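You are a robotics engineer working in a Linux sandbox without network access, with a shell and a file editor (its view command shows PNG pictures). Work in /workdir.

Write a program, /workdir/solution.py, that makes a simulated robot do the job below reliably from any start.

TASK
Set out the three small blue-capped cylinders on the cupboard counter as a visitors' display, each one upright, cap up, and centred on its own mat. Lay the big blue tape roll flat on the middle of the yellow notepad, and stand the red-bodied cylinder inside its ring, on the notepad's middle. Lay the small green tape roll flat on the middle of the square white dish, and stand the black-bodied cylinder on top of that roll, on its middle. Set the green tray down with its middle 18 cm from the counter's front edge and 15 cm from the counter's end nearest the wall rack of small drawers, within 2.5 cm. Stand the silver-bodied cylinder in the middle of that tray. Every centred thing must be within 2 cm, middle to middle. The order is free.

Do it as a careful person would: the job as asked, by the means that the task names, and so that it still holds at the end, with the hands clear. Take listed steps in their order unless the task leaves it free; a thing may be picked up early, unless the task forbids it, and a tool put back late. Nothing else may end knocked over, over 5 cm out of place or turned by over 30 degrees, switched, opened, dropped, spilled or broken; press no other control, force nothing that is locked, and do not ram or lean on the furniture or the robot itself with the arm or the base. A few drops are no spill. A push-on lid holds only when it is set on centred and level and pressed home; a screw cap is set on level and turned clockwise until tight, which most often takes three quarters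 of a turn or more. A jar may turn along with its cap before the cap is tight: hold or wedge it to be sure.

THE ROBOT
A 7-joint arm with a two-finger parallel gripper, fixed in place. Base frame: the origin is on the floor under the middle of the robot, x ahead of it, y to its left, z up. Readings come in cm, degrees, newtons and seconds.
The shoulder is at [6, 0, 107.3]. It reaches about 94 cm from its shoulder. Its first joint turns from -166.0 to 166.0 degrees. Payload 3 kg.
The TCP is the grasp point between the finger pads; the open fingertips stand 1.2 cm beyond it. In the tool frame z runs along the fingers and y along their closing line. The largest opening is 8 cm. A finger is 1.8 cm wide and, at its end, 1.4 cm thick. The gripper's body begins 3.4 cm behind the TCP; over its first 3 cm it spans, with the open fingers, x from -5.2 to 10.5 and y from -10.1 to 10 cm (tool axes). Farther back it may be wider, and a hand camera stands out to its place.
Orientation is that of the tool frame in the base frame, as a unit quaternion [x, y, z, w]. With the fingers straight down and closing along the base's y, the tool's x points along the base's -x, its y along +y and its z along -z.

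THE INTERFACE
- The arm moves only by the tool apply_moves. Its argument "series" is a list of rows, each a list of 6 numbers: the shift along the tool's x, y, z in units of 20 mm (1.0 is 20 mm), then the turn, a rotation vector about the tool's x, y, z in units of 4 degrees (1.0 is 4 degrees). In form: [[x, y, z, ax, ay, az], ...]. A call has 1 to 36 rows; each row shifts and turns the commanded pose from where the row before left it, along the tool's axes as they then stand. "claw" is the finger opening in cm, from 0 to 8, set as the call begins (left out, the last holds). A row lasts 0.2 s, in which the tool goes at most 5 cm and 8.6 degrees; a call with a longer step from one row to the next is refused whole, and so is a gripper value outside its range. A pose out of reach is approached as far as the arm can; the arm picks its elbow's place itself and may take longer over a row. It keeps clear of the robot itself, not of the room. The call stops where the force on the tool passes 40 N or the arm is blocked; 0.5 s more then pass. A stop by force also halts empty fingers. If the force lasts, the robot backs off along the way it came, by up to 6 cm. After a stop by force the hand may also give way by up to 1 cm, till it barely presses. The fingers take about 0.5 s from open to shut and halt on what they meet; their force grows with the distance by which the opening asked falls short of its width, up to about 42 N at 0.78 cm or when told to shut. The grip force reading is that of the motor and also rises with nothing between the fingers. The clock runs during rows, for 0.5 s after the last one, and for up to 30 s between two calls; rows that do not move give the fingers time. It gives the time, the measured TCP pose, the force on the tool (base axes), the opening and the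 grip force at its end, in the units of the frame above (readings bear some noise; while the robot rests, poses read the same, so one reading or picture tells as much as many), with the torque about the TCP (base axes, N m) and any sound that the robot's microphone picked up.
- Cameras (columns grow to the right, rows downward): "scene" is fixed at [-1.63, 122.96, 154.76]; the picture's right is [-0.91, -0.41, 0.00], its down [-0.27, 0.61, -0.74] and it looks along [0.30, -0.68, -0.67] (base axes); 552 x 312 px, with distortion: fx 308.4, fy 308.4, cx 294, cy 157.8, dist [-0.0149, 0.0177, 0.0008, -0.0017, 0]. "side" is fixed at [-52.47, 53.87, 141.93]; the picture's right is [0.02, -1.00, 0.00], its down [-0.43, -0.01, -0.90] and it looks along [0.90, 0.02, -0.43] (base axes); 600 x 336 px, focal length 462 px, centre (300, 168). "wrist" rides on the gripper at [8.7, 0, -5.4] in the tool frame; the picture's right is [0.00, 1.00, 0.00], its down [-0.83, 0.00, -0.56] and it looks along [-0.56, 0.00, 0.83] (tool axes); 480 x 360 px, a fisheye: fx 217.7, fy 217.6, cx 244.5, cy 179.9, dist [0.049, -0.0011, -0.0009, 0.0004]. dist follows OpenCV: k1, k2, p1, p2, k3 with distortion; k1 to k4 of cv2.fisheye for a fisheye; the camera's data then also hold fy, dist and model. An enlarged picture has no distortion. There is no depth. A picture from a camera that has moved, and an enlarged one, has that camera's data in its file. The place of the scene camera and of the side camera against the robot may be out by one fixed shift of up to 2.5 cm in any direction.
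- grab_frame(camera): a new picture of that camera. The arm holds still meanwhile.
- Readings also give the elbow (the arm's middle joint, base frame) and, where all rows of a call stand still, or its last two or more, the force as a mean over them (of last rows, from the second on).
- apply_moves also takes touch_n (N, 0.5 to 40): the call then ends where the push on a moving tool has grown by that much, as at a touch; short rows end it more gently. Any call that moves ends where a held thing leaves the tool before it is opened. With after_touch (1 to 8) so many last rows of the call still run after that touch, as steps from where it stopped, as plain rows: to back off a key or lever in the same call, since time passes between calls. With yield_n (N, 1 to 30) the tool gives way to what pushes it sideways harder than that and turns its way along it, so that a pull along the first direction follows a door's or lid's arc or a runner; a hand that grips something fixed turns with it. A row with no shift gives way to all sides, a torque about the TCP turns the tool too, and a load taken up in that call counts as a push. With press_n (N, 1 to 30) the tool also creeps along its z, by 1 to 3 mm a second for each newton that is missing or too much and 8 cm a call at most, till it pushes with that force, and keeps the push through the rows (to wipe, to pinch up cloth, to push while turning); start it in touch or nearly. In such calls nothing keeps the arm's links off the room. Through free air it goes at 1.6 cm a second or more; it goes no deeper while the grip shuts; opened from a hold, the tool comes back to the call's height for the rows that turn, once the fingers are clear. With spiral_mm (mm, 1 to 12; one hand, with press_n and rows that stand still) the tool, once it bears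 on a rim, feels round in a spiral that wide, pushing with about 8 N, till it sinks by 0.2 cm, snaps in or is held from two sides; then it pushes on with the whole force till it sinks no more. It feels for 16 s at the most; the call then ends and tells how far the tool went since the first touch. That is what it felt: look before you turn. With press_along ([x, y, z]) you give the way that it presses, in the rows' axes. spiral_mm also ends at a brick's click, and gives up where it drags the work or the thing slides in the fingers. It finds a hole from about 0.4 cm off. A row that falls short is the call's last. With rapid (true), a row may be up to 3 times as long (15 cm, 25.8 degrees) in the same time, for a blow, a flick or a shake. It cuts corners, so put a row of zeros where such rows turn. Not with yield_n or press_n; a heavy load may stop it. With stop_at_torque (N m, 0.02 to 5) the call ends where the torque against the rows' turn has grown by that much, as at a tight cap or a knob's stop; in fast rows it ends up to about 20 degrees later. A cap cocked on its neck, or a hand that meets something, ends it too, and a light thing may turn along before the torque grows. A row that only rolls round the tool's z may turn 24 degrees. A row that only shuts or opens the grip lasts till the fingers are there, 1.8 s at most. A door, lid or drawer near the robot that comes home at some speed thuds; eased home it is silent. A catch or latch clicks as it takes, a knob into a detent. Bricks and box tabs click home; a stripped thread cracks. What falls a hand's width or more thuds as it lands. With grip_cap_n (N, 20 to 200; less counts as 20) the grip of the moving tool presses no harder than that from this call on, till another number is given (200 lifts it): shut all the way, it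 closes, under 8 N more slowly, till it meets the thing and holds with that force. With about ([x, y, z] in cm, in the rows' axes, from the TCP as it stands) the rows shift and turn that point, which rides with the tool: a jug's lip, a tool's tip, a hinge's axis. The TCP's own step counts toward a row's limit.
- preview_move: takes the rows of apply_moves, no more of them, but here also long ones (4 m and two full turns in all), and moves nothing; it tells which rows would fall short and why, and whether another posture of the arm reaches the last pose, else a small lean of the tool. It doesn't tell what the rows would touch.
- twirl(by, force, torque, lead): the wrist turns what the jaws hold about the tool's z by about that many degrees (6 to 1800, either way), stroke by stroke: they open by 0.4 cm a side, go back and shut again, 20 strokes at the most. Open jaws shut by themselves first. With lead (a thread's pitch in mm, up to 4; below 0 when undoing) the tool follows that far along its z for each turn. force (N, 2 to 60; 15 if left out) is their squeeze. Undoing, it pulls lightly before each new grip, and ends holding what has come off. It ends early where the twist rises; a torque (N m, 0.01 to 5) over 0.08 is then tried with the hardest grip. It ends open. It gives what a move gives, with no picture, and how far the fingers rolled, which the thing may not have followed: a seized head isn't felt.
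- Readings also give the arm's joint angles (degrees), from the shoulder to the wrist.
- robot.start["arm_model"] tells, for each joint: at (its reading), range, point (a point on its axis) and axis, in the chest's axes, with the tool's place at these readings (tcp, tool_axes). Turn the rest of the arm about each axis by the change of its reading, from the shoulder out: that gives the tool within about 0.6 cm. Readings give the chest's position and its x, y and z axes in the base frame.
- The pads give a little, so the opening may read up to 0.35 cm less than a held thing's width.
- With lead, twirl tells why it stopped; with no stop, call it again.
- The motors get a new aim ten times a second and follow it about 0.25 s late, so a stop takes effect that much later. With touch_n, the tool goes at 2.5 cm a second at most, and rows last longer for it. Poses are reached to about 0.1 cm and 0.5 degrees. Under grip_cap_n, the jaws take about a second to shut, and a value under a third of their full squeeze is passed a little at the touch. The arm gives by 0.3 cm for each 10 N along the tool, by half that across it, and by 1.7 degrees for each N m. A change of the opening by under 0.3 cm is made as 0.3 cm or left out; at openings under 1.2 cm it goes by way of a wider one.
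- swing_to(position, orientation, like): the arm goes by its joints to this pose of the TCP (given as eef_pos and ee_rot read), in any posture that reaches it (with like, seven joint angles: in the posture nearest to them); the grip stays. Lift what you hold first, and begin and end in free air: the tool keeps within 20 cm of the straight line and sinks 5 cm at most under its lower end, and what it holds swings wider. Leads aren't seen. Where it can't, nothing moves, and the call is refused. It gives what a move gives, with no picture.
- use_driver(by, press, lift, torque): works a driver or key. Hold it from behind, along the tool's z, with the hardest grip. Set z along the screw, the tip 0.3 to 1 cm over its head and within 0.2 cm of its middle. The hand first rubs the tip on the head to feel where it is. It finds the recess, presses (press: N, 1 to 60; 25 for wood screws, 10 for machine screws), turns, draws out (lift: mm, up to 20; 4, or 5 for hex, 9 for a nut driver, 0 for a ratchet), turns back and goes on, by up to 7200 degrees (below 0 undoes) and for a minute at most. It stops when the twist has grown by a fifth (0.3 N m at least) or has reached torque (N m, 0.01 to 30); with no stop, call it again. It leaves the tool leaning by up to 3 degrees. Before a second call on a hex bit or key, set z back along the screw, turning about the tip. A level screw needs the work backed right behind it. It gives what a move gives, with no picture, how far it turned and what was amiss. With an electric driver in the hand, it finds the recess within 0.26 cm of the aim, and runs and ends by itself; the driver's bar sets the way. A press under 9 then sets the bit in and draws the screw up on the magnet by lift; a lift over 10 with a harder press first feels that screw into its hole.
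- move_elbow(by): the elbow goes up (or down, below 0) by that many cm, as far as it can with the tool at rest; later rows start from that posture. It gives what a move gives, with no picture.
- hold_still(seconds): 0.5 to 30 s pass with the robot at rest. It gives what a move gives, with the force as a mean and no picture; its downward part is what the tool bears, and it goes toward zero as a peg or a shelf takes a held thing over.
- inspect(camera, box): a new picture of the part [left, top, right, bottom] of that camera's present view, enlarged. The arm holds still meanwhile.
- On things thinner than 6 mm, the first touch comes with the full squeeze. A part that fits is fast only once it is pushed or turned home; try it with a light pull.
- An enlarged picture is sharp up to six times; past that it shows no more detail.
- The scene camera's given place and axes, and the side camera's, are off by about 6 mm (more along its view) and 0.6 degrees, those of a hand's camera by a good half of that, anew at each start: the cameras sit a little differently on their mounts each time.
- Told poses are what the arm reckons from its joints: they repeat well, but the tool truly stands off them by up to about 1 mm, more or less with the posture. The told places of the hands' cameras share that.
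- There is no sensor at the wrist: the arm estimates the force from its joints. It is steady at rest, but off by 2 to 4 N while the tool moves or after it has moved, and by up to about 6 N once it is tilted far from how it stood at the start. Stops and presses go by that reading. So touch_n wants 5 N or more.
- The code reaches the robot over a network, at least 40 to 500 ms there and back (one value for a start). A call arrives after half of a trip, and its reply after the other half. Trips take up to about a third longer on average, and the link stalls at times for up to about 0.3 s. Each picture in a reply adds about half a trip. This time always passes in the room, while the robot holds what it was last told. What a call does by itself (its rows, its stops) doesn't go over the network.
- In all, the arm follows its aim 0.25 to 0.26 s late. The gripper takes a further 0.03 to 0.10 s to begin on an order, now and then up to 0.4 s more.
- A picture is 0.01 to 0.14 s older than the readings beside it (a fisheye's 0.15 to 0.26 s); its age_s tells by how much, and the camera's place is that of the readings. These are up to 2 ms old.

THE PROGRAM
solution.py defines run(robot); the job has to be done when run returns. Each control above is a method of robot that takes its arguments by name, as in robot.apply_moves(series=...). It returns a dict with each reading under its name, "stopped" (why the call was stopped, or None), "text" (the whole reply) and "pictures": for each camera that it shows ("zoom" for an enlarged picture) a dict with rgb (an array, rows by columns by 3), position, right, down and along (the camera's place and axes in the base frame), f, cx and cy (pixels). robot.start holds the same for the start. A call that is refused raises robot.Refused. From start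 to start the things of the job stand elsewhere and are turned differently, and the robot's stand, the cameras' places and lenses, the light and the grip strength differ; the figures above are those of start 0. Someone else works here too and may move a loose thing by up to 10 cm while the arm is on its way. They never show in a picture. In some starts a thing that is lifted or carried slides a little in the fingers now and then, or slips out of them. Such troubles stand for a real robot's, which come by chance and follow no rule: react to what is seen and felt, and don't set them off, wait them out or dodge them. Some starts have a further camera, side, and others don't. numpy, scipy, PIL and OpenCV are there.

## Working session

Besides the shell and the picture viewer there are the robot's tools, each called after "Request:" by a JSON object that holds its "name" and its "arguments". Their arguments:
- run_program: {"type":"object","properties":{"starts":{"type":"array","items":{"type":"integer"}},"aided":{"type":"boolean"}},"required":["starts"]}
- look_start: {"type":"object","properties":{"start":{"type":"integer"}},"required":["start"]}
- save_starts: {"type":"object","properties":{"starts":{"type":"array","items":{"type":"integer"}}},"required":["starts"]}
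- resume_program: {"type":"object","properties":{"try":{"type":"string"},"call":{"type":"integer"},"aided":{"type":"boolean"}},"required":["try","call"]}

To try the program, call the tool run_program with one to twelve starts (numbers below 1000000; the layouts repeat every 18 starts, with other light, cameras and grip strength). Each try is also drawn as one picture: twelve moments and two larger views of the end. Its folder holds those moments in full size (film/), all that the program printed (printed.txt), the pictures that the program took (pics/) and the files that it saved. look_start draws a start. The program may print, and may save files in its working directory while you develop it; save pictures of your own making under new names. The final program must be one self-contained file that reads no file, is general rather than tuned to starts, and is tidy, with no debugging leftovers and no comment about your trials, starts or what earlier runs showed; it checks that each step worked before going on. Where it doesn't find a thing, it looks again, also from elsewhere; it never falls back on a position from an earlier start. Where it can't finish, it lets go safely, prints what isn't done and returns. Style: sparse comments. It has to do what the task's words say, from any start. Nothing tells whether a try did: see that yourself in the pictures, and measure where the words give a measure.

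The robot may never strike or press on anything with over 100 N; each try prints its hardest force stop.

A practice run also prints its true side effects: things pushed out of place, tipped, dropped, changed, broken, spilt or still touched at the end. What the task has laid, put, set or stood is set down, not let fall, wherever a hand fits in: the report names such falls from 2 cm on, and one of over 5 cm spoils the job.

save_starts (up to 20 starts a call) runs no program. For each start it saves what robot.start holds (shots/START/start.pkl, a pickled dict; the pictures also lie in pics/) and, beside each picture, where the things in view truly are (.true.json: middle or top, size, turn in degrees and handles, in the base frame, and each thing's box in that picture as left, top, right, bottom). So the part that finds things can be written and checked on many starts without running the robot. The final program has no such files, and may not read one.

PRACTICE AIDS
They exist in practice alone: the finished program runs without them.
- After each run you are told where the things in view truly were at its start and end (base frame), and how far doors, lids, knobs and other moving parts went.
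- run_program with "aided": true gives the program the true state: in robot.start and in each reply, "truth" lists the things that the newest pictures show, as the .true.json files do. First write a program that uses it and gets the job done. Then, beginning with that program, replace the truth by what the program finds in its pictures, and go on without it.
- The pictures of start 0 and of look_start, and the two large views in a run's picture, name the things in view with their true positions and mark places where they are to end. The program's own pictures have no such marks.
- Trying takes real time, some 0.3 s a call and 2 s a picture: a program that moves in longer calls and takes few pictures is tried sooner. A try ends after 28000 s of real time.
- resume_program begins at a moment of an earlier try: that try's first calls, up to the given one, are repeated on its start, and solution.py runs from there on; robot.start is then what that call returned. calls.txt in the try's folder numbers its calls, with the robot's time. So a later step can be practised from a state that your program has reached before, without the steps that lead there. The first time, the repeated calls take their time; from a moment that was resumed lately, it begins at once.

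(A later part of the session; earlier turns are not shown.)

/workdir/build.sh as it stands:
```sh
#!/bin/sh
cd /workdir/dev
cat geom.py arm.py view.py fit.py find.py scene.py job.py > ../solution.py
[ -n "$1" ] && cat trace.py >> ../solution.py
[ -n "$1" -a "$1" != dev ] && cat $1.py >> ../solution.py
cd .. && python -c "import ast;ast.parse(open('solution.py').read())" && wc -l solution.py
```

```bash
cd /workdir && sed -n 860,1280p solution.py
```

```text
            found[PAPER] = light > usual + 0.06
        for kind, mask in found.items():
            self.marks[kind][seen] = ndimage.binary_opening(mask & seen, iterations=2 if kind == PAPER else 1)[seen]
        for thing in things:
            if thing.middle[2] < self.z + 2.5:
                self.marks[:, thing.distance(self.grid + (thing.p[2] - self.z + 0.1) * UP) < 0.8] = False
        for kind, mask in enumerate(self.marks):
            self.rooms[kind] = np.minimum(ndimage.distance_transform_edt(~mask) / 2, 50) if mask.any() else 50


# Each of these can lie on the ones before it.
LAYERS = ("pad", "tray", "dish", "ring", "roll") + CYLINDERS
LABELS = dict(pad="notepad", tray="green tray", dish="white dish", ring="blue tape roll", roll="green tape roll",
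              red="red cylinder", black="black cylinder", silver="silver cylinder")


def convincing(fit):
    return fit.shown >= 0.25 and fit.agree >= 0.7 and fit.spread < 0.35


class Things(dict):
    def __missing__(self, name):
        raise Trouble(f"the {LABELS[name]} is no longer where it was")


class Scene:
    """What is known of the counter, the things on it and the load in the hand (in the tool frame)."""

    def __init__(self, arm):
        self.arm = arm
        self.camera = self.counter = self.z = self.load = None
        self.things, self.last_seen, self.askew = Things(), {}, set()

    @property
    def missing(self):
        return [name for name in LAYERS if name not in self.things and not (self.load and self.load.name == name)]

    def lose(self, name):
        self.last_seen[name] = self.take(name)

    def take(self, name):
        self.askew.discard(name)
        return self.things.pop(name)

    def carried(self):
        return self.load.at(self.arm.tcp + self.arm.axes @ self.load.p, self.arm.axes @ self.load.R)

    def others(self, name):
        return [thing for thing in self.things.values() if thing.name != name] + ([self.carried()] if self.load else [])

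    def look(self):
        picture = self.arm.picture()
        self.camera = self.camera or Camera(picture)
        return View(self.camera, picture, self.arm.tcp, self.arm.axes, self.arm.gap)

    def bearer(self, thing):
        """The name of what the thing rests on (None for the counter) and the height of that surface."""
        best = (None, self.z)
        for name in LAYERS[:min(LAYERS.index(thing.name), LAYERS.index("red"))]:
            if name in self.things:
                other = self.things[name]
                s, q = other.shape, ((thing.p - other.p) @ other.R)[:2]
                if "r" in s:
                    over = thing.name in CYLINDERS and (s["hole"] if name == "ring" else -1) < np.hypot(*q) < s["r"]
                else:
                    over = (np.abs(q) < s["half"]).all()
                height = other.p[2] + s.get("floor", s["h"])
                if over and height > best[1]:
                    best = (name, height)
        return best

    def fitted(self, seed, views):
        thing = seed
        if thing.name in self.askew:
            return refine(views, thing, self.others(thing.name), (1, 1, 0.1, 1, 1, 2), reaches=(0.6, 0.35))
        for _ in range(2):
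            level = self.bearer(thing)[1]
            thing = refine(views, thing.level(level), self.others(thing.name))
            if abs(self.bearer(thing)[1] - level) < 0.05:
                break
        return thing

    def is_right_one(self, thing, views):
        if thing.name not in CYLINDERS:
            return True
        others = self.others(thing.name)
        if any(other.name in CYLINDERS and np.linalg.norm(other.p - thing.p) < 2.5 for other in others):
            return False
        colour = body_colour(views, thing, others)
        if len(set(self.missing) & set(CYLINDERS)) > 1:
            return colour == thing.name
        return colour is None or (colour == "red") == (thing.name == "red")

    def confirm(self, cylinder, view):
        """Swaps the names of two cylinders if a close look shows that they were mixed up."""
        colour = body_colour([view], cylinder, self.others(cylinder.name), sure=True)
        if colour in (None, cylinder.name):
            return
        other = {colour: cylinder.name, cylinder.name: colour}
        for known in (self.things, self.last_seen):
            for thing in [known.pop(name) for name in other if name in known]:
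                known[other[thing.name]] = Thing(other[thing.name], thing.p, thing.R)
        if self.load and self.load.name == colour:
            self.load.name = cylinder.name
        raise Trouble(f"the {LABELS[colour]} had been taken for the {LABELS[cylinder.name]}")

    def sightings(self, name, views, centre, reach, most):
        seeds = sightings(name, views, np.r_[centre[:2], self.z], reach, most, self.others(name))
        return [seed for seed in seeds if not self.counter or self.counter.margin(seed.p) > -2]

    def search(self, name, views, centre, reach):
        """Looks for a missing thing within reach (cm) of centre."""
        seeds = self.sightings(name, views, centre, reach, 5 if name in CYLINDERS else 3)
        roll, last = self.things.get("roll"), self.last_seen.get(name)
        by_roll = roll and last and apart(roll.p, centre) < reach and apart(roll.p, last.p) < 12
        if by_roll and name in ("dish", *CYLINDERS):
            seeds += [Thing(name, roll.p, rot(UP, yaw)) for yaw in ((0, 45) if name == "dish" else (0,))]
        for seed in seeds:
            turns = (0, -15, 15) if name == "dish" else (0,)
            thing = max((self.fitted(seed.at(seed.p, rot(UP, turn) @ seed.R), views) for turn in turns),
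                        key=lambda fit: fit.agree - 0.05 * fit.misfit)
            if convincing(thing) and self.is_right_one(thing, views):
                self.things[name] = thing
                return True
        return False

    def search_askew(self, name, views, centre, reach):
        """Looks for a missing thing that leans on something or lies on its side."""
        others, fits, seeds = self.others(name), [], []
        for view in views:
            seeds += [seed for seed in self.sightings(name, [view], centre, reach, 2)
                      if all(apart(seed.p, other.p) > 1.5 for other in seeds)]
        for seed in seeds:
            for lean in (20, 50, 90) if name in CYLINDERS else (15,):
                for way in range(0, 360, 30 if lean > 20 else 60):
                    guess = seed.at(seed.p, rot(heading(way), lean) @ seed.R)
                    shift = -guess.shape["h"] * guess.axis
                    shift[2] = self.bearer(seed)[1] - guess.points()[:, 2].min()
                    fits.append(refine(views, guess.at(guess.p + shift), others, LOOSE, reaches=(1.8, 1.0)))
        fits = [refine(views, fit, others, LOOSE) for fit in sorted(fits, key=lambda fit: -fit.support)[:6]]
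        for thing in sorted(fits, key=lambda fit: fit.misfit - fit.support / 20):
            heights = thing.points()[:, 2]
            if convincing(thing) and -0.9 < heights.min() - self.z < 4.5 and self.is_right_one(thing, views):
                thing.p[2] += max(self.z - heights.min(), 0)
                self.things[name] = thing
                tilted = thing.lean > 3 or np.ptp(heights) > thing.shape["h"] + 0.35
                if tilted or abs(thing.p[2] - self.bearer(thing)[1]) > 0.4:
                    self.askew.add(name)
                return True
        return False

    def search_upturned(self, name, views, centre, reach):
        levels = {self.z} | {base.p[2] + base.shape.get("floor", base.shape["h"]) for base in self.others(name)
                             if base.name in LAYERS[:5] and base.distance(centre) < reach}
        finds = [upturned(name, views, np.r_[centre[:2], z], reach) for z in levels]
        score, thing = max(finds, key=lambda find: find[0])
        if score > 0.38 and self.counter.margin(thing.p) > 0:
            self.things[name] = thing
            self.askew.add(name)
        return name in self.things

    def check(self, view, needed=(), watched=None):
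        """Brings the things in view up to date. The needed ones have to be measured; the watched
        one only has to be where it was."""
        for name in LAYERS:
            thing = self.things.get(name)
            if thing and (name in needed or name == watched or apart(thing.p, view.eye) < 32):
                fit = self.fitted(thing, [view])
                if convincing(fit):
                    if name in needed or apart(fit.p, thing.p) > (0.4 if name == watched else 1.2):
                        self.things[name] = fit
                    if name in CYLINDERS and not self.askew and not set(self.missing) & set(CYLINDERS):
                        self.confirm(fit, view)
                    continue
                edges = Edges(view, thing, self.others(name), 0.5)
                shown = edges.shown.sum()
                gone = shown > (0.2 if name == watched else 0.6) * len(edges.shown) and edges.agree.sum() < 0.4 * shown
                if gone or name in needed:
                    self.lose(name)
            if name in self.missing and name in self.last_seen and apart(self.last_seen[name].p, view.eye) < 40:
                self.search(name, [view], self.last_seen[name].p, 15)
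        self.counter.note_clutter(view, self.others(None))

    def measure_load(self, view):
        """Finds how the load lies in the fingers now: it may have slid, and sag if held by its wall."""
        tcp, axes, load = self.arm.tcp, self.arm.axes, self.carried()
        side = np.sign(self.load.p[1]) if abs(self.load.p[1]) > 2 else 0
        fits = []
        for slide, sag in ((0, 0), (0.65, 0), (0.65, 6), (0.65, 12), (0.65, 20))[:5 if side else 2]:
            guess = nudged(load.at(load.p - slide * UP), np.array([0, 0, 0, side * sag, 0, 0]), axes, tcp + axes[:, 2])
            freedom = (0.5, 0.15, 0.2, 1.5 + sag / 2, 8, 1.5) if side else (0.7, 0.15, 0.7, 1.5, 8, 1.5)
            fit = refine([view], guess, [], freedom, axes, tcp + axes[:, 2], (1.0, 0.5, 0.3))
            if fit.shown > 0.15 and fit.agree > 0.6:
                fits.append((fit.misfit - fit.agree + np.linalg.norm(fit.p - guess.p) / 2, fit))
                if fit.agree > 0.85 and np.linalg.norm(fit.p - load.p) < 0.3:
                    break
        if fits:
            fit = min(fits, key=lambda option: option[0])[1]
            self.load = fit.at((fit.p - tcp) @ axes, axes.T @ fit.R)
        return bool(fits)

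    def risk(self, pose, gap, load=None, skip=None):
        """How tight the pose is for the hand and its load; infinite where they would touch something."""
        cost = self.arm.strain(pose)
        if cost == np.inf:
            return cost
        pts = np.vstack([PALM, finger_points(gap)] + ([load.points()] if load else [])) @ pose.R.T + pose.p
        counter, heights = self.counter, pts[:, 2] - self.z
        rooms = [heights.min(), (counter.headroom(pts) - 0.7) * 0.6]
        for thing in self.things.values():
            low = pts[pts[:, 2] < thing.top + 1.5]
            if thing.name != skip and len(low):
                rooms.append(thing.distance(low).min())
        if min(rooms) < 0.08:
            return np.inf
        for kind, height, weight in ((CLOTH, 1.5, 4.0), (SOLID, 4.0, 10.0), (SOLID, 8.0, 1.5)):
            cost += weight * ramp(-counter.room(pts[heights < height], kind), -1.5, -0.3)
        tight = np.maximum(1.5 - np.array(rooms), 0) ** 2
        return cost + tight.sum() + 2 * tight[1]

    def drawn_back(self, pose):
        """The pose, shifted toward the front edge till the hand is well clear of the rack and the wall."""
        for _ in range(12):
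            if self.counter.headroom(PALM @ pose.R.T + pose.p) < 2.8:
                pose = pose.shifted(-self.counter.inward)
        return pose


# Heights of the pads' middle on the thing, distance of the gripped wall from its middle, the width
# between the pads, openings to choose from, and how much the fingers open to let go.
GRIPS = {
    "roll": dict(heights=(1.8, 2.1), wall=0.0, width=6.2, openings=(8.0, 7.2), release=1.0),
    "ring": dict(heights=(1.85, 2.4), wall=4.7, width=1.8, openings=(4.0, 2.5), release=0.5),
    "tray": dict(heights=(1.4,), wall=5.55, width=0.4, openings=(3.0, 1.6), release=1.6),
    **dict.fromkeys(CYLINDERS, dict(heights=(1.85, 2.5), wall=0.0, width=4.0, openings=(6.5, 5.0), release=1.4))}

ORDER = ("roll", "tray", "silver", "red", "ring", "black")
BASES = dict(roll="dish", tray=None, silver="tray", red="pad", ring="pad", black="roll")
AFTER = dict(silver="tray", ring="red", black="roll")
TRAY_SPOT = (18.0, 15.0)
CARRY, HOVER, HIGH = 4.4, 11.0, 24.0
ROLLS = np.arange(-90.0, 196, 15)
TILTS = (0.0, 15.0, 24.0, 30.0, 35.0, 40.0)
LYING_TILTS = (55.0, 65.0, 78.0, 90.0, -35.0, -48.0, -62.0, -90.0)
TRIES = 12


def holding(grip, thing, yaw):
    """The pose, near that yaw, in which the thing lies in the hand as grip."""
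    if "half" in grip.shape:
        yaw = wrap(thing.yaw - np.degrees(np.arctan2(grip.R[1, 0], -grip.R[0, 0])), yaw, 180)
    lean = np.arctan2(thing.axis @ heading(yaw), thing.axis[2])
    tilt = wrap(np.degrees(np.arctan2(grip.axis[0], -grip.axis[2]) + lean))
    R = Pose(UP, yaw, tilt).R
    return Pose(thing.middle - R @ grip.middle + grip.middle[1] * (R[:, 1] @ thing.axis) * UP, yaw, tilt)


def grips(name, tilt):
    """The ways in which the thing can lie in a hand that is tilted so against it, in the tool frame,
    each with its cost."""
    g, R = GRIPS[name], Pose(UP, 0, tilt).R
    height = g["heights"][0]
    if name in CYLINDERS:
        height = height + abs(tilt) / 120 if abs(tilt) <= 40 else SHAPES[name]["h"] / 2
    cost = abs(tilt) / 15 + 30 * ramp(max(tilt - 66, -50 - tilt), 0, 24)
    return [(cost + 6 * rise, Thing(name, np.array([0, side, -height]) @ R + [0, 0, PAD_MIDDLE + rise], R.T))
            for rise in np.subtract(g["heights"], g["heights"][0]) for side in {-g["wall"], g["wall"]}]


def viewing(target, pose, z, load=None):
    """The pose at that height, shifted so that the camera sees the target's far edge past the hand."""
    ahead, tilt = heading(pose.yaw), np.radians(pose.tilt)
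    eye = pose.at_height(z).p + pose.R @ CAMERA
    sight = (eye[2] - target.top) * np.tan(np.radians(36 if load else 42) - tilt)
    beyond = ((target.points() - eye) @ ahead).max() - sight + (max(load.shape.get("r", 0) - 3.1, 0) if load else 0)
    return pose.at_height(z).shifted(beyond * ahead)


class Job:
    def __init__(self, robot):
        self.arm = Arm(robot)
        self.scene = Scene(self.arm)
        self.things = self.scene.things
        self.tries = dict.fromkeys(ORDER, 0)
        self.losses = dict.fromkeys(LAYERS, 0)
        self.tray_yaw = None
        self.checked = False
        self.attempt, self.failures = None, []

    # Moving

    def go(self, path, pace=3.0, **options):
        """Moves; returns whether a touch ended the move."""
        stopped = self.arm.move(path, pace, **options)
        load = self.scene.load
        if load and ("left the tool" in str(stopped) or self.arm.gap < max(GRIPS[load.name]["width"] - 1.5, 0.07)):
            self.scene.last_seen[load.name], self.scene.load, self.attempt = self.scene.carried(), None, None
            raise Trouble(f"the {LABELS[load.name]} slipped out of the fingers")
        if stopped and ("touch_n" not in options or stopped == "it fell short"):
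            raise Trouble(f"the arm stopped: {stopped}")
        return bool(stopped)

    def carry_height(self, pose, load):
        return self.scene.z + CARRY - (load.points() @ pose.R.T)[:, 2].min()

    def toll(self, path, gap):
        """The cost of a path. A load is kept over the counter and, where it can be, away from other things."""
        scene, load, cost, edge = self.scene, self.scene.load, 0.0, 6.0
        for pose in (path[0], path[-1]) if load else ():
            edge = min(edge, scene.counter.margin(pose.p + pose.R @ load.middle) - 0.5)
        for start, end in zip(path, path[1:]):
            count = int(np.ceil(start.steps_to(end, 2.5, 9.0)))
            for pose in (start.toward(end, (i + 1) / count) for i in range(count)):
                cost += 0.1 + 0.2 * scene.risk(pose, gap, load)
                if load:
                    p, size = pose.p + pose.R @ load.middle, load.shape.get("r", 7.0)
                    cost += np.inf if scene.counter.margin(p) < edge else 0
                    for thing in scene.others(None)[:-1]:
                        room = thing.distance(np.r_[p[:2], thing.top - 0.1]) - size
                        cost += 0.3 * ramp(-room, -2, 0) * min(thing.shape["h"], 2) ** 2 / 4
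                if cost == np.inf:
                    return cost
        return cost

    def withdraw(self):
        pose = self.arm.pose
        self.go([pose.shifted(3.8 * pose.R[:, 2] / pose.R[2, 2])], 1.5)

    def travel(self, goal, **options):
        """Goes to the pose by the safest of a few ways; an empty hand rises first."""
        counter, here, load = self.scene.counter, self.arm.pose, self.scene.load
        start, end = here, goal
        if not load:
            z = self.scene.z + HOVER
            start, end = (self.scene.drawn_back(pose.at_height(z)) if pose.p[2] < z - 0.5 else pose
                          for pose in (here, goal))
        ways = [[]]
        for depth in (30.0, 20.0):
            for most in (0.0, np.inf):
                ways.append([pose.shifted(min(depth - counter.place(pose.p)[0], most) * counter.inward)
                             for pose in (start, end)])
        aside = np.cross(UP, unit(end.p - start.p))
        ways += [[start.toward(end, 0.5).shifted(d * aside)] for d in (-14, -7, 7, 14)]
        gap = max(self.arm.gap, options.get("claw", 0))
        costs = [self.toll([start, *way, end], gap) + 0.3 * len(way) for way in ways]
        if min(costs) == np.inf:
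            raise Trouble("there is no free way for the hand")
        path = [here, start, *ways[np.argmin(costs)], end, goal]
        if start is not here:
            self.go([start])
        self.go([pose for last, pose in zip(path[1:], path[2:]) if last.steps_to(pose, 0.05, 0.2) > 1] or [goal],
                2.0 if load else 3.0, **options)

    def visit(self, target, height=HOVER, rolls=ROLLS):
        """Takes a picture of the target with the empty hand."""
        if self.arm.twist > 55:
            self.stand_back()
        options = []
        for tilt in (0.0, 25.0, -15.0):
            for yaw in self.arm.azimuth(target.p) + rolls:
                ideal = viewing(target, Pose(target.p, yaw, tilt), self.scene.z + height)
                pose = self.scene.drawn_back(ideal)
                options.append((self.scene.risk(pose, 8) + apart(pose.p, ideal.p) / 4 + abs(tilt) / 40
                                + abs(yaw - self.arm.pose.yaw) / 200, pose))
        cost, pose = min(options, key=lambda option: option[0])
        if cost == np.inf:
            raise Trouble("a place that had to be looked at is out of reach")
        self.travel(pose, claw=8)
        return self.scene.look()

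    def stand_back(self):
        """Takes the empty hand up and back into free air, and unwinds the arm there."""
        counter = self.scene.counter
        azimuth = self.arm.azimuth(counter.point(15, np.clip(counter.place(self.arm.tcp)[1], 15, counter.length - 15)))
        p = self.arm.polar(40, azimuth, 0)
        roll = np.clip(self.arm.pose.yaw - self.arm.azimuth(self.arm.tcp), -60, 160)
        pose = Pose([*p[:2], self.scene.z + HIGH], azimuth + roll)
        try:
            self.travel(pose, claw=8)
        except Trouble:
            if self.arm.twist < 30 or self.arm.tcp[2] < self.scene.z + HOVER - 2:
                raise
        if self.arm.twist > 30:
            self.arm.swing(pose)

    # Looking

    def look_from(self, radius, azimuth, rise, yaw, tilt):
        pose = Pose(self.arm.polar(radius, azimuth, rise), yaw, tilt)
        if not self.arm.swing(pose):
            self.arm.move([pose])
        return self.scene.look()

    def face_notepad(self):
        start = self.arm.azimuth(self.arm.tcp)
        for azimuth in np.clip(start + np.array([0, -50, 50, -100, 100]), -140, 140):
            view = self.look_from(34, azimuth, 23, azimuth, -5)
            labels, count = ndimage.label(view.maps["yellow"] * view.free > 0.5)
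            sizes = np.bincount(labels.ravel())[1:]
            if count and sizes.max() > 600:
                middle = ndimage.center_of_mass(labels == np.argmax(sizes) + 1)[::-1]
                return view, view.on_plane(middle, self.arm.shoulder[2] - 18)
        raise Trouble("the notepad was not found")

    def outline_counter(self, views, angles):
        things = list(self.things.values())
        edge, angle = front_edge(views, things, self.arm.shoulder, self.scene.z, angles)
        return [counter_end(views, things, edge, heading(angle), heading(angle + side)) for side in (-90, 90)], angle

    def survey(self, swerve):
        """Looks over the whole counter, sets the camera right and finds everything on it."""
        scene, arm = self.scene, self.arm
        arm.grip(8)
        arm.come_forward()
        view, pad = self.face_notepad()
        facing, centre = arm.azimuth(pad) + swerve, 0.75 * pad + 0.25 * arm.shoulder
        views = [view] + [self.look_from(33, facing + turn, 24, facing + turn, -6) for turn in (-30, 30)]
        if apart(views[1].eye, views[2].eye) < 12:
            raise Trouble("the counter could not be seen from two sides")
        scene.z = counter_height(views, centre, arm.shoulder[2] - 45, arm.shoulder[2] + 2)
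        for name in scene.missing:
```

```bash
cd /workdir && sed -n 1280,1700p solution.py
```

```text
        for name in scene.missing:
            if name != "dish":
                scene.search(name, views, centre, 65)
        if len(self.things) < 3:
            raise Trouble("too few things were found on the counter")
        corners, angle = self.outline_counter(views, facing + np.arange(-60, 60, 1.5))
        counter = Counter(corners, heading(angle))
        facing = arm.azimuth(counter.point(30, counter.length / 2)) + swerve
        wall = [self.look_from(42, facing + turn, 22, (facing + turn + angle) / 2, -33) for turn in (12, -32)]
        for turn in (-25, 22):
            views.append(self.look_from(48, facing + turn, scene.z + 26 - arm.shoulder[2], facing + turn + 175, 22))
        views += wall
        things, lift = calibrate(views, list(self.things.values()))
        scene.z += lift
        self.things.update({thing.name: thing for thing in things})
        corners, angle = self.outline_counter(views[:5], angle + np.arange(-3, 3, 0.25))
        rack = drawer_rack(views[:3] + wall, corners[0], heading(angle), heading(angle + 90), apart(*corners))
        scene.counter = counter = Counter(corners, heading(angle), rack)
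        centre = counter.point(counter.depth / 2, counter.length / 2)
        for name in scene.missing:
            if not scene.search(name, views[:5], centre, counter.length / 2 + 5):
                likely = scene.sightings(name, views[:5], centre, counter.length / 2 + 5, 5)
                scene.last_seen.update({name: thing for thing in likely[:1]})
        for view in views[:5]:
            counter.note_clutter(view, scene.others(None))

    def examine(self, spot, reach):
        """Looks at the spot from all sides for a thing that may not be lying level."""
        scene, name, views = self.scene, spot.name, []
        rolls = np.array([-80.0, 10.0, 100.0, 190.0])
        for roll in rolls[::1 if self.arm.pose.yaw - self.arm.azimuth(spot.p) < 55 else -1]:
            try:
                views.append(self.visit(spot, HOVER, roll + np.array([-15, 0, 15])))
            except Trouble:
                continue
        if not views:
            return False
        level = scene.take(name) if scene.search(name, views, spot.p, reach) else None
        if name in GRIPS and not (level and level.agree > 0.85) and scene.search_askew(name, views, spot.p, reach):
            return True
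        if level:
            self.things[name] = level
        return bool(level) or name in CYLINDERS and scene.search_upturned(name, views, spot.p, reach)

    def hunt(self, name, rolls):
        """Looks for a missing thing where it was last seen, then all over the counter."""
        scene, counter = self.scene, self.scene.counter
        spots = [Thing(name, counter.point(u, v * counter.length)) for u in (14, 36) for v in (0.2, 0.5, 0.75)]
        if name in scene.last_seen:
            last = scene.last_seen[name].level(scene.z)
            self.losses[name] += 1
            if self.losses[name] == 1:
                scene.check(self.visit(last, HOVER + 3))
            if name in self.things or self.examine(last, 12):
                return
            spots.sort(key=lambda spot: apart(spot.p, last.p))
        tried = []
        for spot in spots:
            view = self.visit(spot, HIGH, rolls)
            scene.check(view)
            if name in self.things or scene.search(name, [view], spot.p, 30):
                return
            for seed in scene.sightings(name, [view], spot.p, 25, 2):
                if all(apart(seed.p, other.p) > 4 for other in tried):
                    tried.append(seed)
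                    if scene.search(name, [self.visit(seed)], seed.p, 8) or self.examine(seed, 6):
                        return
        raise Trouble(f"the {LABELS[name]} was not found")

    def inspect(self):
        for group in (("dish", "roll", "black"), ("pad",), ("ring", "red"), ("tray", "silver")):
            if group[0] in self.things:
                self.scene.check(self.visit(self.things[group[0]]), group)

    # The goals

    def tray_spots(self):
        counter = self.scene.counter
        tray = self.things.get("tray") or self.scene.carried()
        yaw, spots = wrap(bearing(counter.along), self.tray_yaw, 90), []
        for turn in (0, 90):
            for du, dv in ((0, 0), (0, -0.7), (0, 0.7), (-0.7, 0), (0.7, 0)):
                spot = tray.at(counter.point(TRAY_SPOT[0] + du, TRAY_SPOT[1] + dv), rot(UP, yaw + turn))
                fixed = [other for other in self.in_the_way(spot) if other not in GRIPS]
                spots.append((spot, 100 * len(fixed) + 0.3 * counter.cover(spot) + 0.3 * np.hypot(du, dv) + turn / 30))
        return min(spots, key=lambda spot: spot[1])[0]

    def goal(self, name):
        if name == "tray":
            return self.tray_spots()
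        base = self.things[BASES[name]]
        middle = self.things["red"].p if name == "ring" else base.p
        return Thing(name, [*middle[:2], base.p[2] + base.shape.get("floor", base.shape["h"])])

    def offset(self, name):
        """How far the thing is from where it belongs, in cm; infinite if it does not rest on its base."""
        thing, base = self.things.get(name), BASES[name]
        if not thing or name in self.scene.askew or self.scene.bearer(thing)[0] != base:
            return np.inf
        if name == "ring" and ("red" not in self.things or apart(thing.p, self.things["red"].p) > 1.9):
            return np.inf
        if name == "roll" and np.abs((thing.p - self.things[base].p) @ self.things[base].R)[:2].max() > 0.7:
            return np.inf
        return apart(thing.p, self.things[base].p if base else self.scene.counter.point(*TRAY_SPOT))

    def done(self, name):
        # Until the ring is round it, the red cylinder has to leave the ring some play.
        limits = dict(ring=1.7, tray=1.6, red=0.7 if self.offset("ring") > 1.7 else 1.5)
        return self.offset(name) < limits.get(name, 1.3)

    def in_the_way(self, spot):
        """The names of the things that leave no room at spot."""
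        def touching(other):
            if spot.name in CYLINDERS and other.name == "ring" and apart(spot.p, other.p) < other.shape["r"]:
                return True
            lifted = spot.at(spot.p + 0.25 * UP)
            return min(other.distance(lifted.points()).min(), lifted.distance(other.points() + 0.3 * UP).min()) < 0.1

        return [other.name for other in self.scene.others(spot.name)
                if other.name not in (spot.name, BASES[spot.name]) and touching(other)]

    def parking(self, name, near):
        """A bare place on the counter for the thing, away from all else."""
        scene, counter = self.scene, self.scene.counter
        taken = [thing for thing in scene.others(name) if thing.name != name]
        taken += [] if name == "tray" else [Thing("tray", counter.point(*TRAY_SPOT), rot(UP, bearing(counter.along)))]
        spots = []
        for u in np.arange(8, 42, 3.0):
            for v in np.arange(8, counter.length - 8, 3.0):
                spot = Thing(name, counter.point(u, v), rot(UP, self.tray_yaw))
                pts = spot.points()
                room = min([thing.distance(pts).min() for thing in taken] + [counter.margin(pts).min()]
                           + [scene.last_seen[lost].distance(pts).min() - 8 for lost in scene.missing])
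                strain = self.arm.strain(Pose(spot.p, self.arm.azimuth(spot.p) + 50))
                cost = max(5 - room, 0) ** 2 + 0.1 * counter.cover(spot) + strain + apart(spot.p, near) / 15
                spots.append((cost, spot))
        spots.sort(key=lambda spot: spot[0])
        if scene.load:
            spots = [(cost + min([np.inf] + [way[0] for way in self.placings(scene.load, spot, None)]), spot)
                     for cost, spot in spots[:30]]
        return min(spots, key=lambda spot: spot[0])[1]

    # Picking and placing

    def placing(self, grip, spot, yaw):
        """The pose in which the load comes to touch at spot, as level as the hand and the rack allow."""
        level, poses = holding(grip, spot, yaw), []
        for lean in (0, 3, 6, 9) if self.scene.load else (0,):
            pose = Pose(UP, level.yaw, np.clip(level.tilt, -22, 41) + lean)
            pose.p = spot.middle - pose.R @ grip.middle
            pose.p[2] = spot.p[2] - (grip.points() @ pose.R.T)[:, 2].min()
            room = self.scene.counter.headroom(PALM @ pose.R.T + pose.at_height(self.carry_height(pose, grip)).p)
            poses.append((min(room, 1.5), pose))
            if room > 1.5:
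                break
        pose = max(poses, key=lambda option: option[0])[1]
        if grip.name == "ring" and "red" in self.things and apart(spot.p, self.things["red"].p) < 0.5:
            # Leaves room for the inner finger between the ring and the cylinder.
            pose = pose.shifted(unit((pose.p - spot.p) * [1, 1, 0]))
        return pose

    def outlook(self, pose, grip, spot, target):
        """The pose from which the camera sees the place past the load."""
        if grip.name == "tray":
            return pose.at_height(self.carry_height(pose, grip))
        if grip.name in CYLINDERS:
            pose = Pose(pose.p, pose.yaw, min(pose.tilt, 20))
        return viewing(self.things[target] if target else spot, pose, self.carry_height(pose, grip), grip)

    def placings(self, grip, spot, target):
        """The cost and the pose of each way to put the thing down."""
        g, scene, ways = GRIPS[grip.name], self.scene, []
        for yaw in self.arm.azimuth(spot.p) + (ROLLS if "r" in grip.shape else np.array([-45.0, 135.0])):
            pose = self.placing(grip, spot, yaw)
            cost = scene.risk(pose, g["width"] + g["release"], skip=grip.name)
            if cost == np.inf and scene.load:
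                cost = 4 + scene.risk(pose.shifted(0.3 * UP), g["width"] + g["release"], skip=grip.name)
            if cost < np.inf:
                look = self.outlook(pose, grip, spot, target)
                cost += 0.5 * sum(scene.risk(q, g["width"], skip=grip.name) for q in (look, pose.at_height(look.p[2])))
                cost += max(7 - scene.counter.margin(look.p + look.R @ grip.middle), 0) ** 2 / 4
                ways.append((cost, pose))
        return ways

    def grasp_yaws(self, thing):
        """The hand's headings at which the pads meet the thing squarely."""
        azimuth = self.arm.azimuth(thing.p)
        if "half" in thing.shape:
            return azimuth + np.array([-45.0, 135.0])
        yaws = np.r_[azimuth + ROLLS, wrap(bearing(thing.axis) + np.array([0, 180]), azimuth + 50)]
        return [yaw for yaw in yaws if abs(thing.axis @ heading(yaw + 90)) < 0.1]

    def plan(self, name, spot, target):
        """The best grasp from which the thing can also be put down at spot; grasps that failed count as worse."""
        scene, thing, best = self.scene, self.things[name], (np.inf,)
        failures = [(grip, yaw) for grip, yaw in self.failures if grip.name == name]
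        tilts = TILTS + ((-10.0, -20.0) if name in scene.askew else ()) + (LYING_TILTS if thing.lean > 35 else ())
        if thing.lean > 135:
            # A cylinder that stands on its cap is laid on its side first.
            tilts = (-115.0, -125.0, -135.0)
        options = [option for tilt in tilts for option in grips(name, tilt)]
        for extra, grip in sorted(options, key=lambda option: option[0]):
            extra += sum(np.allclose(grip.p, failed.p) for failed, _ in failures)
            ends = self.placings(grip, spot, target) if extra < best[0] else []
            for yaw in self.grasp_yaws(thing) if ends else ():
                pose = holding(grip, thing, yaw)
                rest = (extra + scene.risk(self.hovering(pose), 8) / 2 + abs(pose.yaw - self.arm.pose.yaw) / 400
                        + min(cost + abs(end.yaw - pose.yaw) / 200 for cost, end in ends)
                        + 0.5 * sum(abs(pose.yaw - failed) < 20 for _, failed in failures))
                for penalty, opening in enumerate(GRIPS[name]["openings"] if rest < best[0] else ()):
                    cost = rest + 1.5 * penalty + scene.risk(pose, opening, skip=name)
                    if cost < best[0]:
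                        best = (cost, grip, pose.yaw, opening)
        if best[0] == np.inf:
            raise Trouble(f"the hand has no room to move the {LABELS[name]}")
        self.attempt = best[1:3]
        return best[1:]

    def hovering(self, pose):
        above = pose.at_height(self.scene.z + HOVER)
        return self.scene.drawn_back(above.shifted((1 + pose.tilt / 8) * heading(pose.yaw)))

    def watch(self, needed=(), watched=None):
        """Takes a picture and brings all that it shows up to date."""
        view = self.scene.look()
        if self.scene.load:
            self.scene.measure_load(view)
        self.scene.check(view, needed, watched)

    def approach(self, name, find_spot, target, choosy):
        """Brings the open fingers over the thing, looking twice on the way. Returns the grip, its pose
        and the opening, or None if the pictures call for another plan."""
        scene = self.scene
        spot = find_spot()
        grip, yaw, opening = self.plan(name, spot, target)
        pose = holding(grip, self.things[name], yaw)
        bearable = scene.risk(pose, opening, skip=name) + (3 if choosy else 100)
        self.travel(self.hovering(pose), claw=8)
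        for height in (max(self.things[name].top + 3.3 - pose.p[2], 3.5), None):
            self.watch(*(([], name) if name in scene.askew else ([name],)))
            expected, pose = pose, holding(grip, self.things[name], yaw)
            if (expected.steps_to(pose, 2.0, 15) > 1 or apart(find_spot().p, spot.p) > 1.5
                    or scene.risk(pose, opening, skip=name) > bearable):
                return None
            if height:
                self.go([pose.shifted(height * UP)], claw=opening)
        if apart(expected.p, pose.p) > 0.3:
            self.go([pose.at_height(self.arm.tcp[2])], 1.0)
        return grip, pose, opening

    def pick(self, name, find_spot, target):
        scene, arm = self.scene, self.arm
        for choosy in (True, True, False, False):
            if approached := self.approach(name, find_spot, target, choosy):
                break
        else:
            raise Trouble(f"the {LABELS[name]} or something beside it keeps moving")
        grip, pose, opening = approached
        if self.go([pose], 0.8, touch_n=8) and arm.tcp[2] > pose.p[2] + 0.3:
            scene.lose(name)
            self.withdraw()
            raise Trouble(f"the fingers met something on the way down to the {LABELS[name]}")
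        arm.grip(0)
        if not max(GRIPS[name]["width"] - 0.7, 0.07) < arm.gap < GRIPS[name]["width"] + 0.4:
            scene.lose(name)
            arm.grip(opening)
            self.withdraw()
            raise Trouble(f"the fingers did not close on the {LABELS[name]}")
        thing, self.losses[name] = scene.take(name), 0
        shift = ((thing.middle - arm.tcp) @ arm.axes - grip.middle) * [1, 0, 1]
        scene.load = grip.at(grip.p + (shift if not GRIPS[name]["wall"] or thing.lean < 3 else 0))
        self.go([pose.at_height(max(self.carry_height(pose, scene.load), pose.p[2] + 1.5))], 1.5)
        self.watch()

    def place(self, find_spot, target):
        """Carries the load to its spot, which may change with each look, and sets it down."""
        scene, arm, name = self.scene, self.arm, self.scene.load.name
        needed, slack = [target] if target else [], 0.4 if target else 1.2
        for _ in range(5):
            spot = find_spot()
            cost, pose = min(self.placings(scene.load, spot, target), default=(np.inf, None),
                             key=lambda way: way[0] + abs(way[1].yaw - arm.pose.yaw) / 200)
            if cost == np.inf or self.in_the_way(spot):
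                raise Trouble(f"there is no room to set the {LABELS[name]} down")
            self.travel(self.outlook(pose, scene.load, spot, target))
            self.watch(needed)
            if apart(find_spot().p, spot.p) > 2.5:
                continue
            spot = find_spot()
            pose = self.placing(scene.load, spot, pose.yaw)
            above = pose.at_height(max(self.carry_height(pose, scene.load), pose.p[2] + 1.2))
            self.go([arm.pose.at_height(above.p[2]), above], 1.5)
            self.watch(watched=target)
            if apart(find_spot().p, spot.p) > 0.4 or self.in_the_way(spot):
                continue
            pose = self.placing(scene.load, spot, pose.yaw)
            if self.lower(pose) and arm.tcp[2] < pose.p[2] + slack:
                return self.release(spot.p[2])
            slack += 0.4
            self.go([above], 1.0)
        raise Trouble(f"the {LABELS[name]} would not go down at its place")

    def lower(self, pose):
        """Lowers the load; returns whether it touched. A load that sags may swing level on the way."""
        load = self.scene.load
        if self.arm.pose.steps_to(pose.at_height(self.arm.pose.p[2]), 0.15, 1.0) > 1:
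            self.go([pose.at_height(self.arm.pose.p[2])], 1.0)
        depth = 1.5 + min(np.ptp((load.points() @ pose.R.T)[:, 2]) - load.shape["h"], 3.0)
        return (self.go([pose.shifted(0.6 * UP)], 0.8, touch_n=7)
                or self.go([pose.shifted(-depth * UP)], 0.15, touch_n=6))

    def release(self, z):
        thing = self.scene.carried().level(z)
        self.arm.grip(self.arm.gap + GRIPS[thing.name]["release"])
        self.things[thing.name], self.scene.load = thing, None
        self.withdraw()
        return thing

    def transfer(self, name, find_spot, target=None):
        if self.arm.twist > 30:
            self.stand_back()
        self.pick(name, find_spot, target)
        thing = self.place(find_spot, target)
        seen = self.things[target] if target and name != "ring" else thing
        look = self.scene.drawn_back(viewing(seen, self.arm.pose, self.scene.z + HOVER))
        if self.scene.risk(look, 8) < np.inf:
            self.travel(look, claw=8)
            view = self.scene.look()
        else:
            view = self.visit(seen)
        self.scene.check(view, [name, target])
        self.attempt = None

    def advance(self, name):
        """Clears what is on the thing or at its place, lays it level, or else brings it there."""
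        scene, thing = self.scene, self.things[name]
        blockers = [other.name for other in self.things.values() if scene.bearer(other)[0] == name]
        ring = self.things.get("ring")
        if name in CYLINDERS and ring and apart(thing.p, ring.p) < (7.6 if "ring" in scene.askew else 2.5):
            blockers.append("ring")
        if name in scene.askew:
            blockers.append(name)
        else:
            blockers += [other for other in self.in_the_way(self.goal(name)) if other in GRIPS]
        if blockers:
            blocker = max(blockers, key=lambda other: self.things[other].top + 5 * (other == "ring"))
            spot = self.parking(blocker, self.things[blocker].p)
            self.transfer(blocker, lambda: spot)
        elif name == "tray":
            spot = self.goal(name)
            self.transfer(name, lambda: spot)
        else:
            self.transfer(name, lambda: self.goal(name), "red" if name == "ring" else BASES[name])

    def put_down(self):
        """Gets the hand empty without a fall."""
        if self.scene.load:
            try:
                spot = self.parking(self.scene.load.name, self.scene.carried().p)
                self.place(lambda: spot, None)
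            except Exception as trouble:
                print(f"Could not put it aside: {trouble}.")
        if self.scene.load:
            drop = self.scene.carried().points()[:, 2].min() - self.scene.z + 1.0
            self.go([self.arm.pose.shifted(-drop * UP)], 0.25, touch_n=6)
            self.scene.lose(self.release(self.scene.z).name)

    def next_step(self):
        ready = [name for name in ORDER if name in self.things and self.tries[name] < TRIES and not self.done(name)
                 and (name in self.scene.askew or (name not in AFTER or self.done(AFTER[name]))
                      and (BASES[name] in self.things or not BASES[name]))]
        return min(ready, key=lambda name: (self.tries[name] // 3, name not in self.scene.askew), default=None)

    def work(self):
        for swerve in (0, 12, -12):
            try:
                self.survey(swerve)
                break
            except Exception as trouble:
                print(f"Looking again: {trouble}.")
                self.things.clear()
        else:
            return
        self.tray_yaw = self.things["tray"].yaw if "tray" in self.things else bearing(self.scene.counter.along)
        hunts = dict.fromkeys(LAYERS, 0)
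        for _ in range(100):
            try:
                self.put_down()
                step = self.next_step()
                lost = [name for name in self.scene.missing if hunts[name] < (1 if step else 3)]
                if lost:
                    hunts[lost[0]] += 1
                    self.hunt(lost[0], ROLLS[4:10] if hunts[lost[0]] % 2 else ROLLS[15:])
                    hunts[lost[0]] = 0
                elif step:
                    self.tries[step] += 1
                    self.checked = False
                    self.advance(step)
                elif self.checked:
                    return
                else:
                    self.inspect()
                    self.checked = True
            except Exception as trouble:
                print(f"Trying again: {trouble}.")
                self.failures += [self.attempt] if self.attempt else []
                self.attempt = None


def run(robot):
    job = Job(robot)
    job.work()
    if job.scene.counter:
        try:
            job.put_down()
            job.stand_back()
        except Exception as trouble:
            print(f"Could not draw back: {trouble}.")
    left = [LABELS[name] for name in ORDER if not (job.scene.counter and job.done(name))]
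    print("Not in place: " + ", ".join(left) + "." if left else "The display is set out.")
```

```bash
cd /workdir && ./build.sh dev && cat summ.py | head -60
```

```text
1766 solution.py
import sys,re,glob
for d in sorted(sum((glob.glob(a) for a in sys.argv[1:]),[])):
    out=[];look=-1;t=None
    for l in open(d+'/log.txt'):
        l=l.rstrip()
        m=re.match(r'  look (\d+) t (\S+)',l)
        if m: look,t=int(m[1]),m[2];continue
        if l.startswith('SURVEY'):
            m=re.search(r'SURVEY z (\S+) .*corner \[(.*?)\] ang (\S+) L (\S+) D (\S+) rack \[(.*?)\]',l);out.append('S z%s L%s D%s'%(m[1],m[4],m[5]))
        elif l.startswith('PLACED'): out.append('%s=%s'%(l.split()[1],l.split()[3]))
        elif l.startswith('PRINT') and 'set out' not in l: out.append('@%d<%s>'%(look,l[6:].replace('Trying again: ','')[:60]))
        elif 'LOSE' in l: out.append('@%d LOSE %s'%(look,l.split()[1]))
        elif 'load False' in l: out.append('@%d load?'%look)
        elif 'lower False' in l: out.append('@%d lower?'%look)
        elif l.startswith('INSPECT'): out.append('I')
        elif l.startswith('CPU') or l.startswith('Trace'): out.append(l)
        elif l.startswith('       swing'): out.append('sw')
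        elif l.startswith('    fit') and '->' in l:
            m=re.search(r'fit (\w+) \[(.*?)\] -> \[(.*?)\] shown (\S+) agree (\S+) spread (\S+)',l)
            a,b=[list(map(float,m[k].split())) for k in (2,3)];dd=((a[0]-b[0])**2+(a[1]-b[1])**2)**.5
            if look>7 and dd>1.2 and float(m[5])>=.7 and float(m[6])<.35: out.append('@%d %s moved %.1f'%(look,m[1],dd))
    print(d.split('/')[-1],'looks',look,'t',t,'|',' '.join(out))
```

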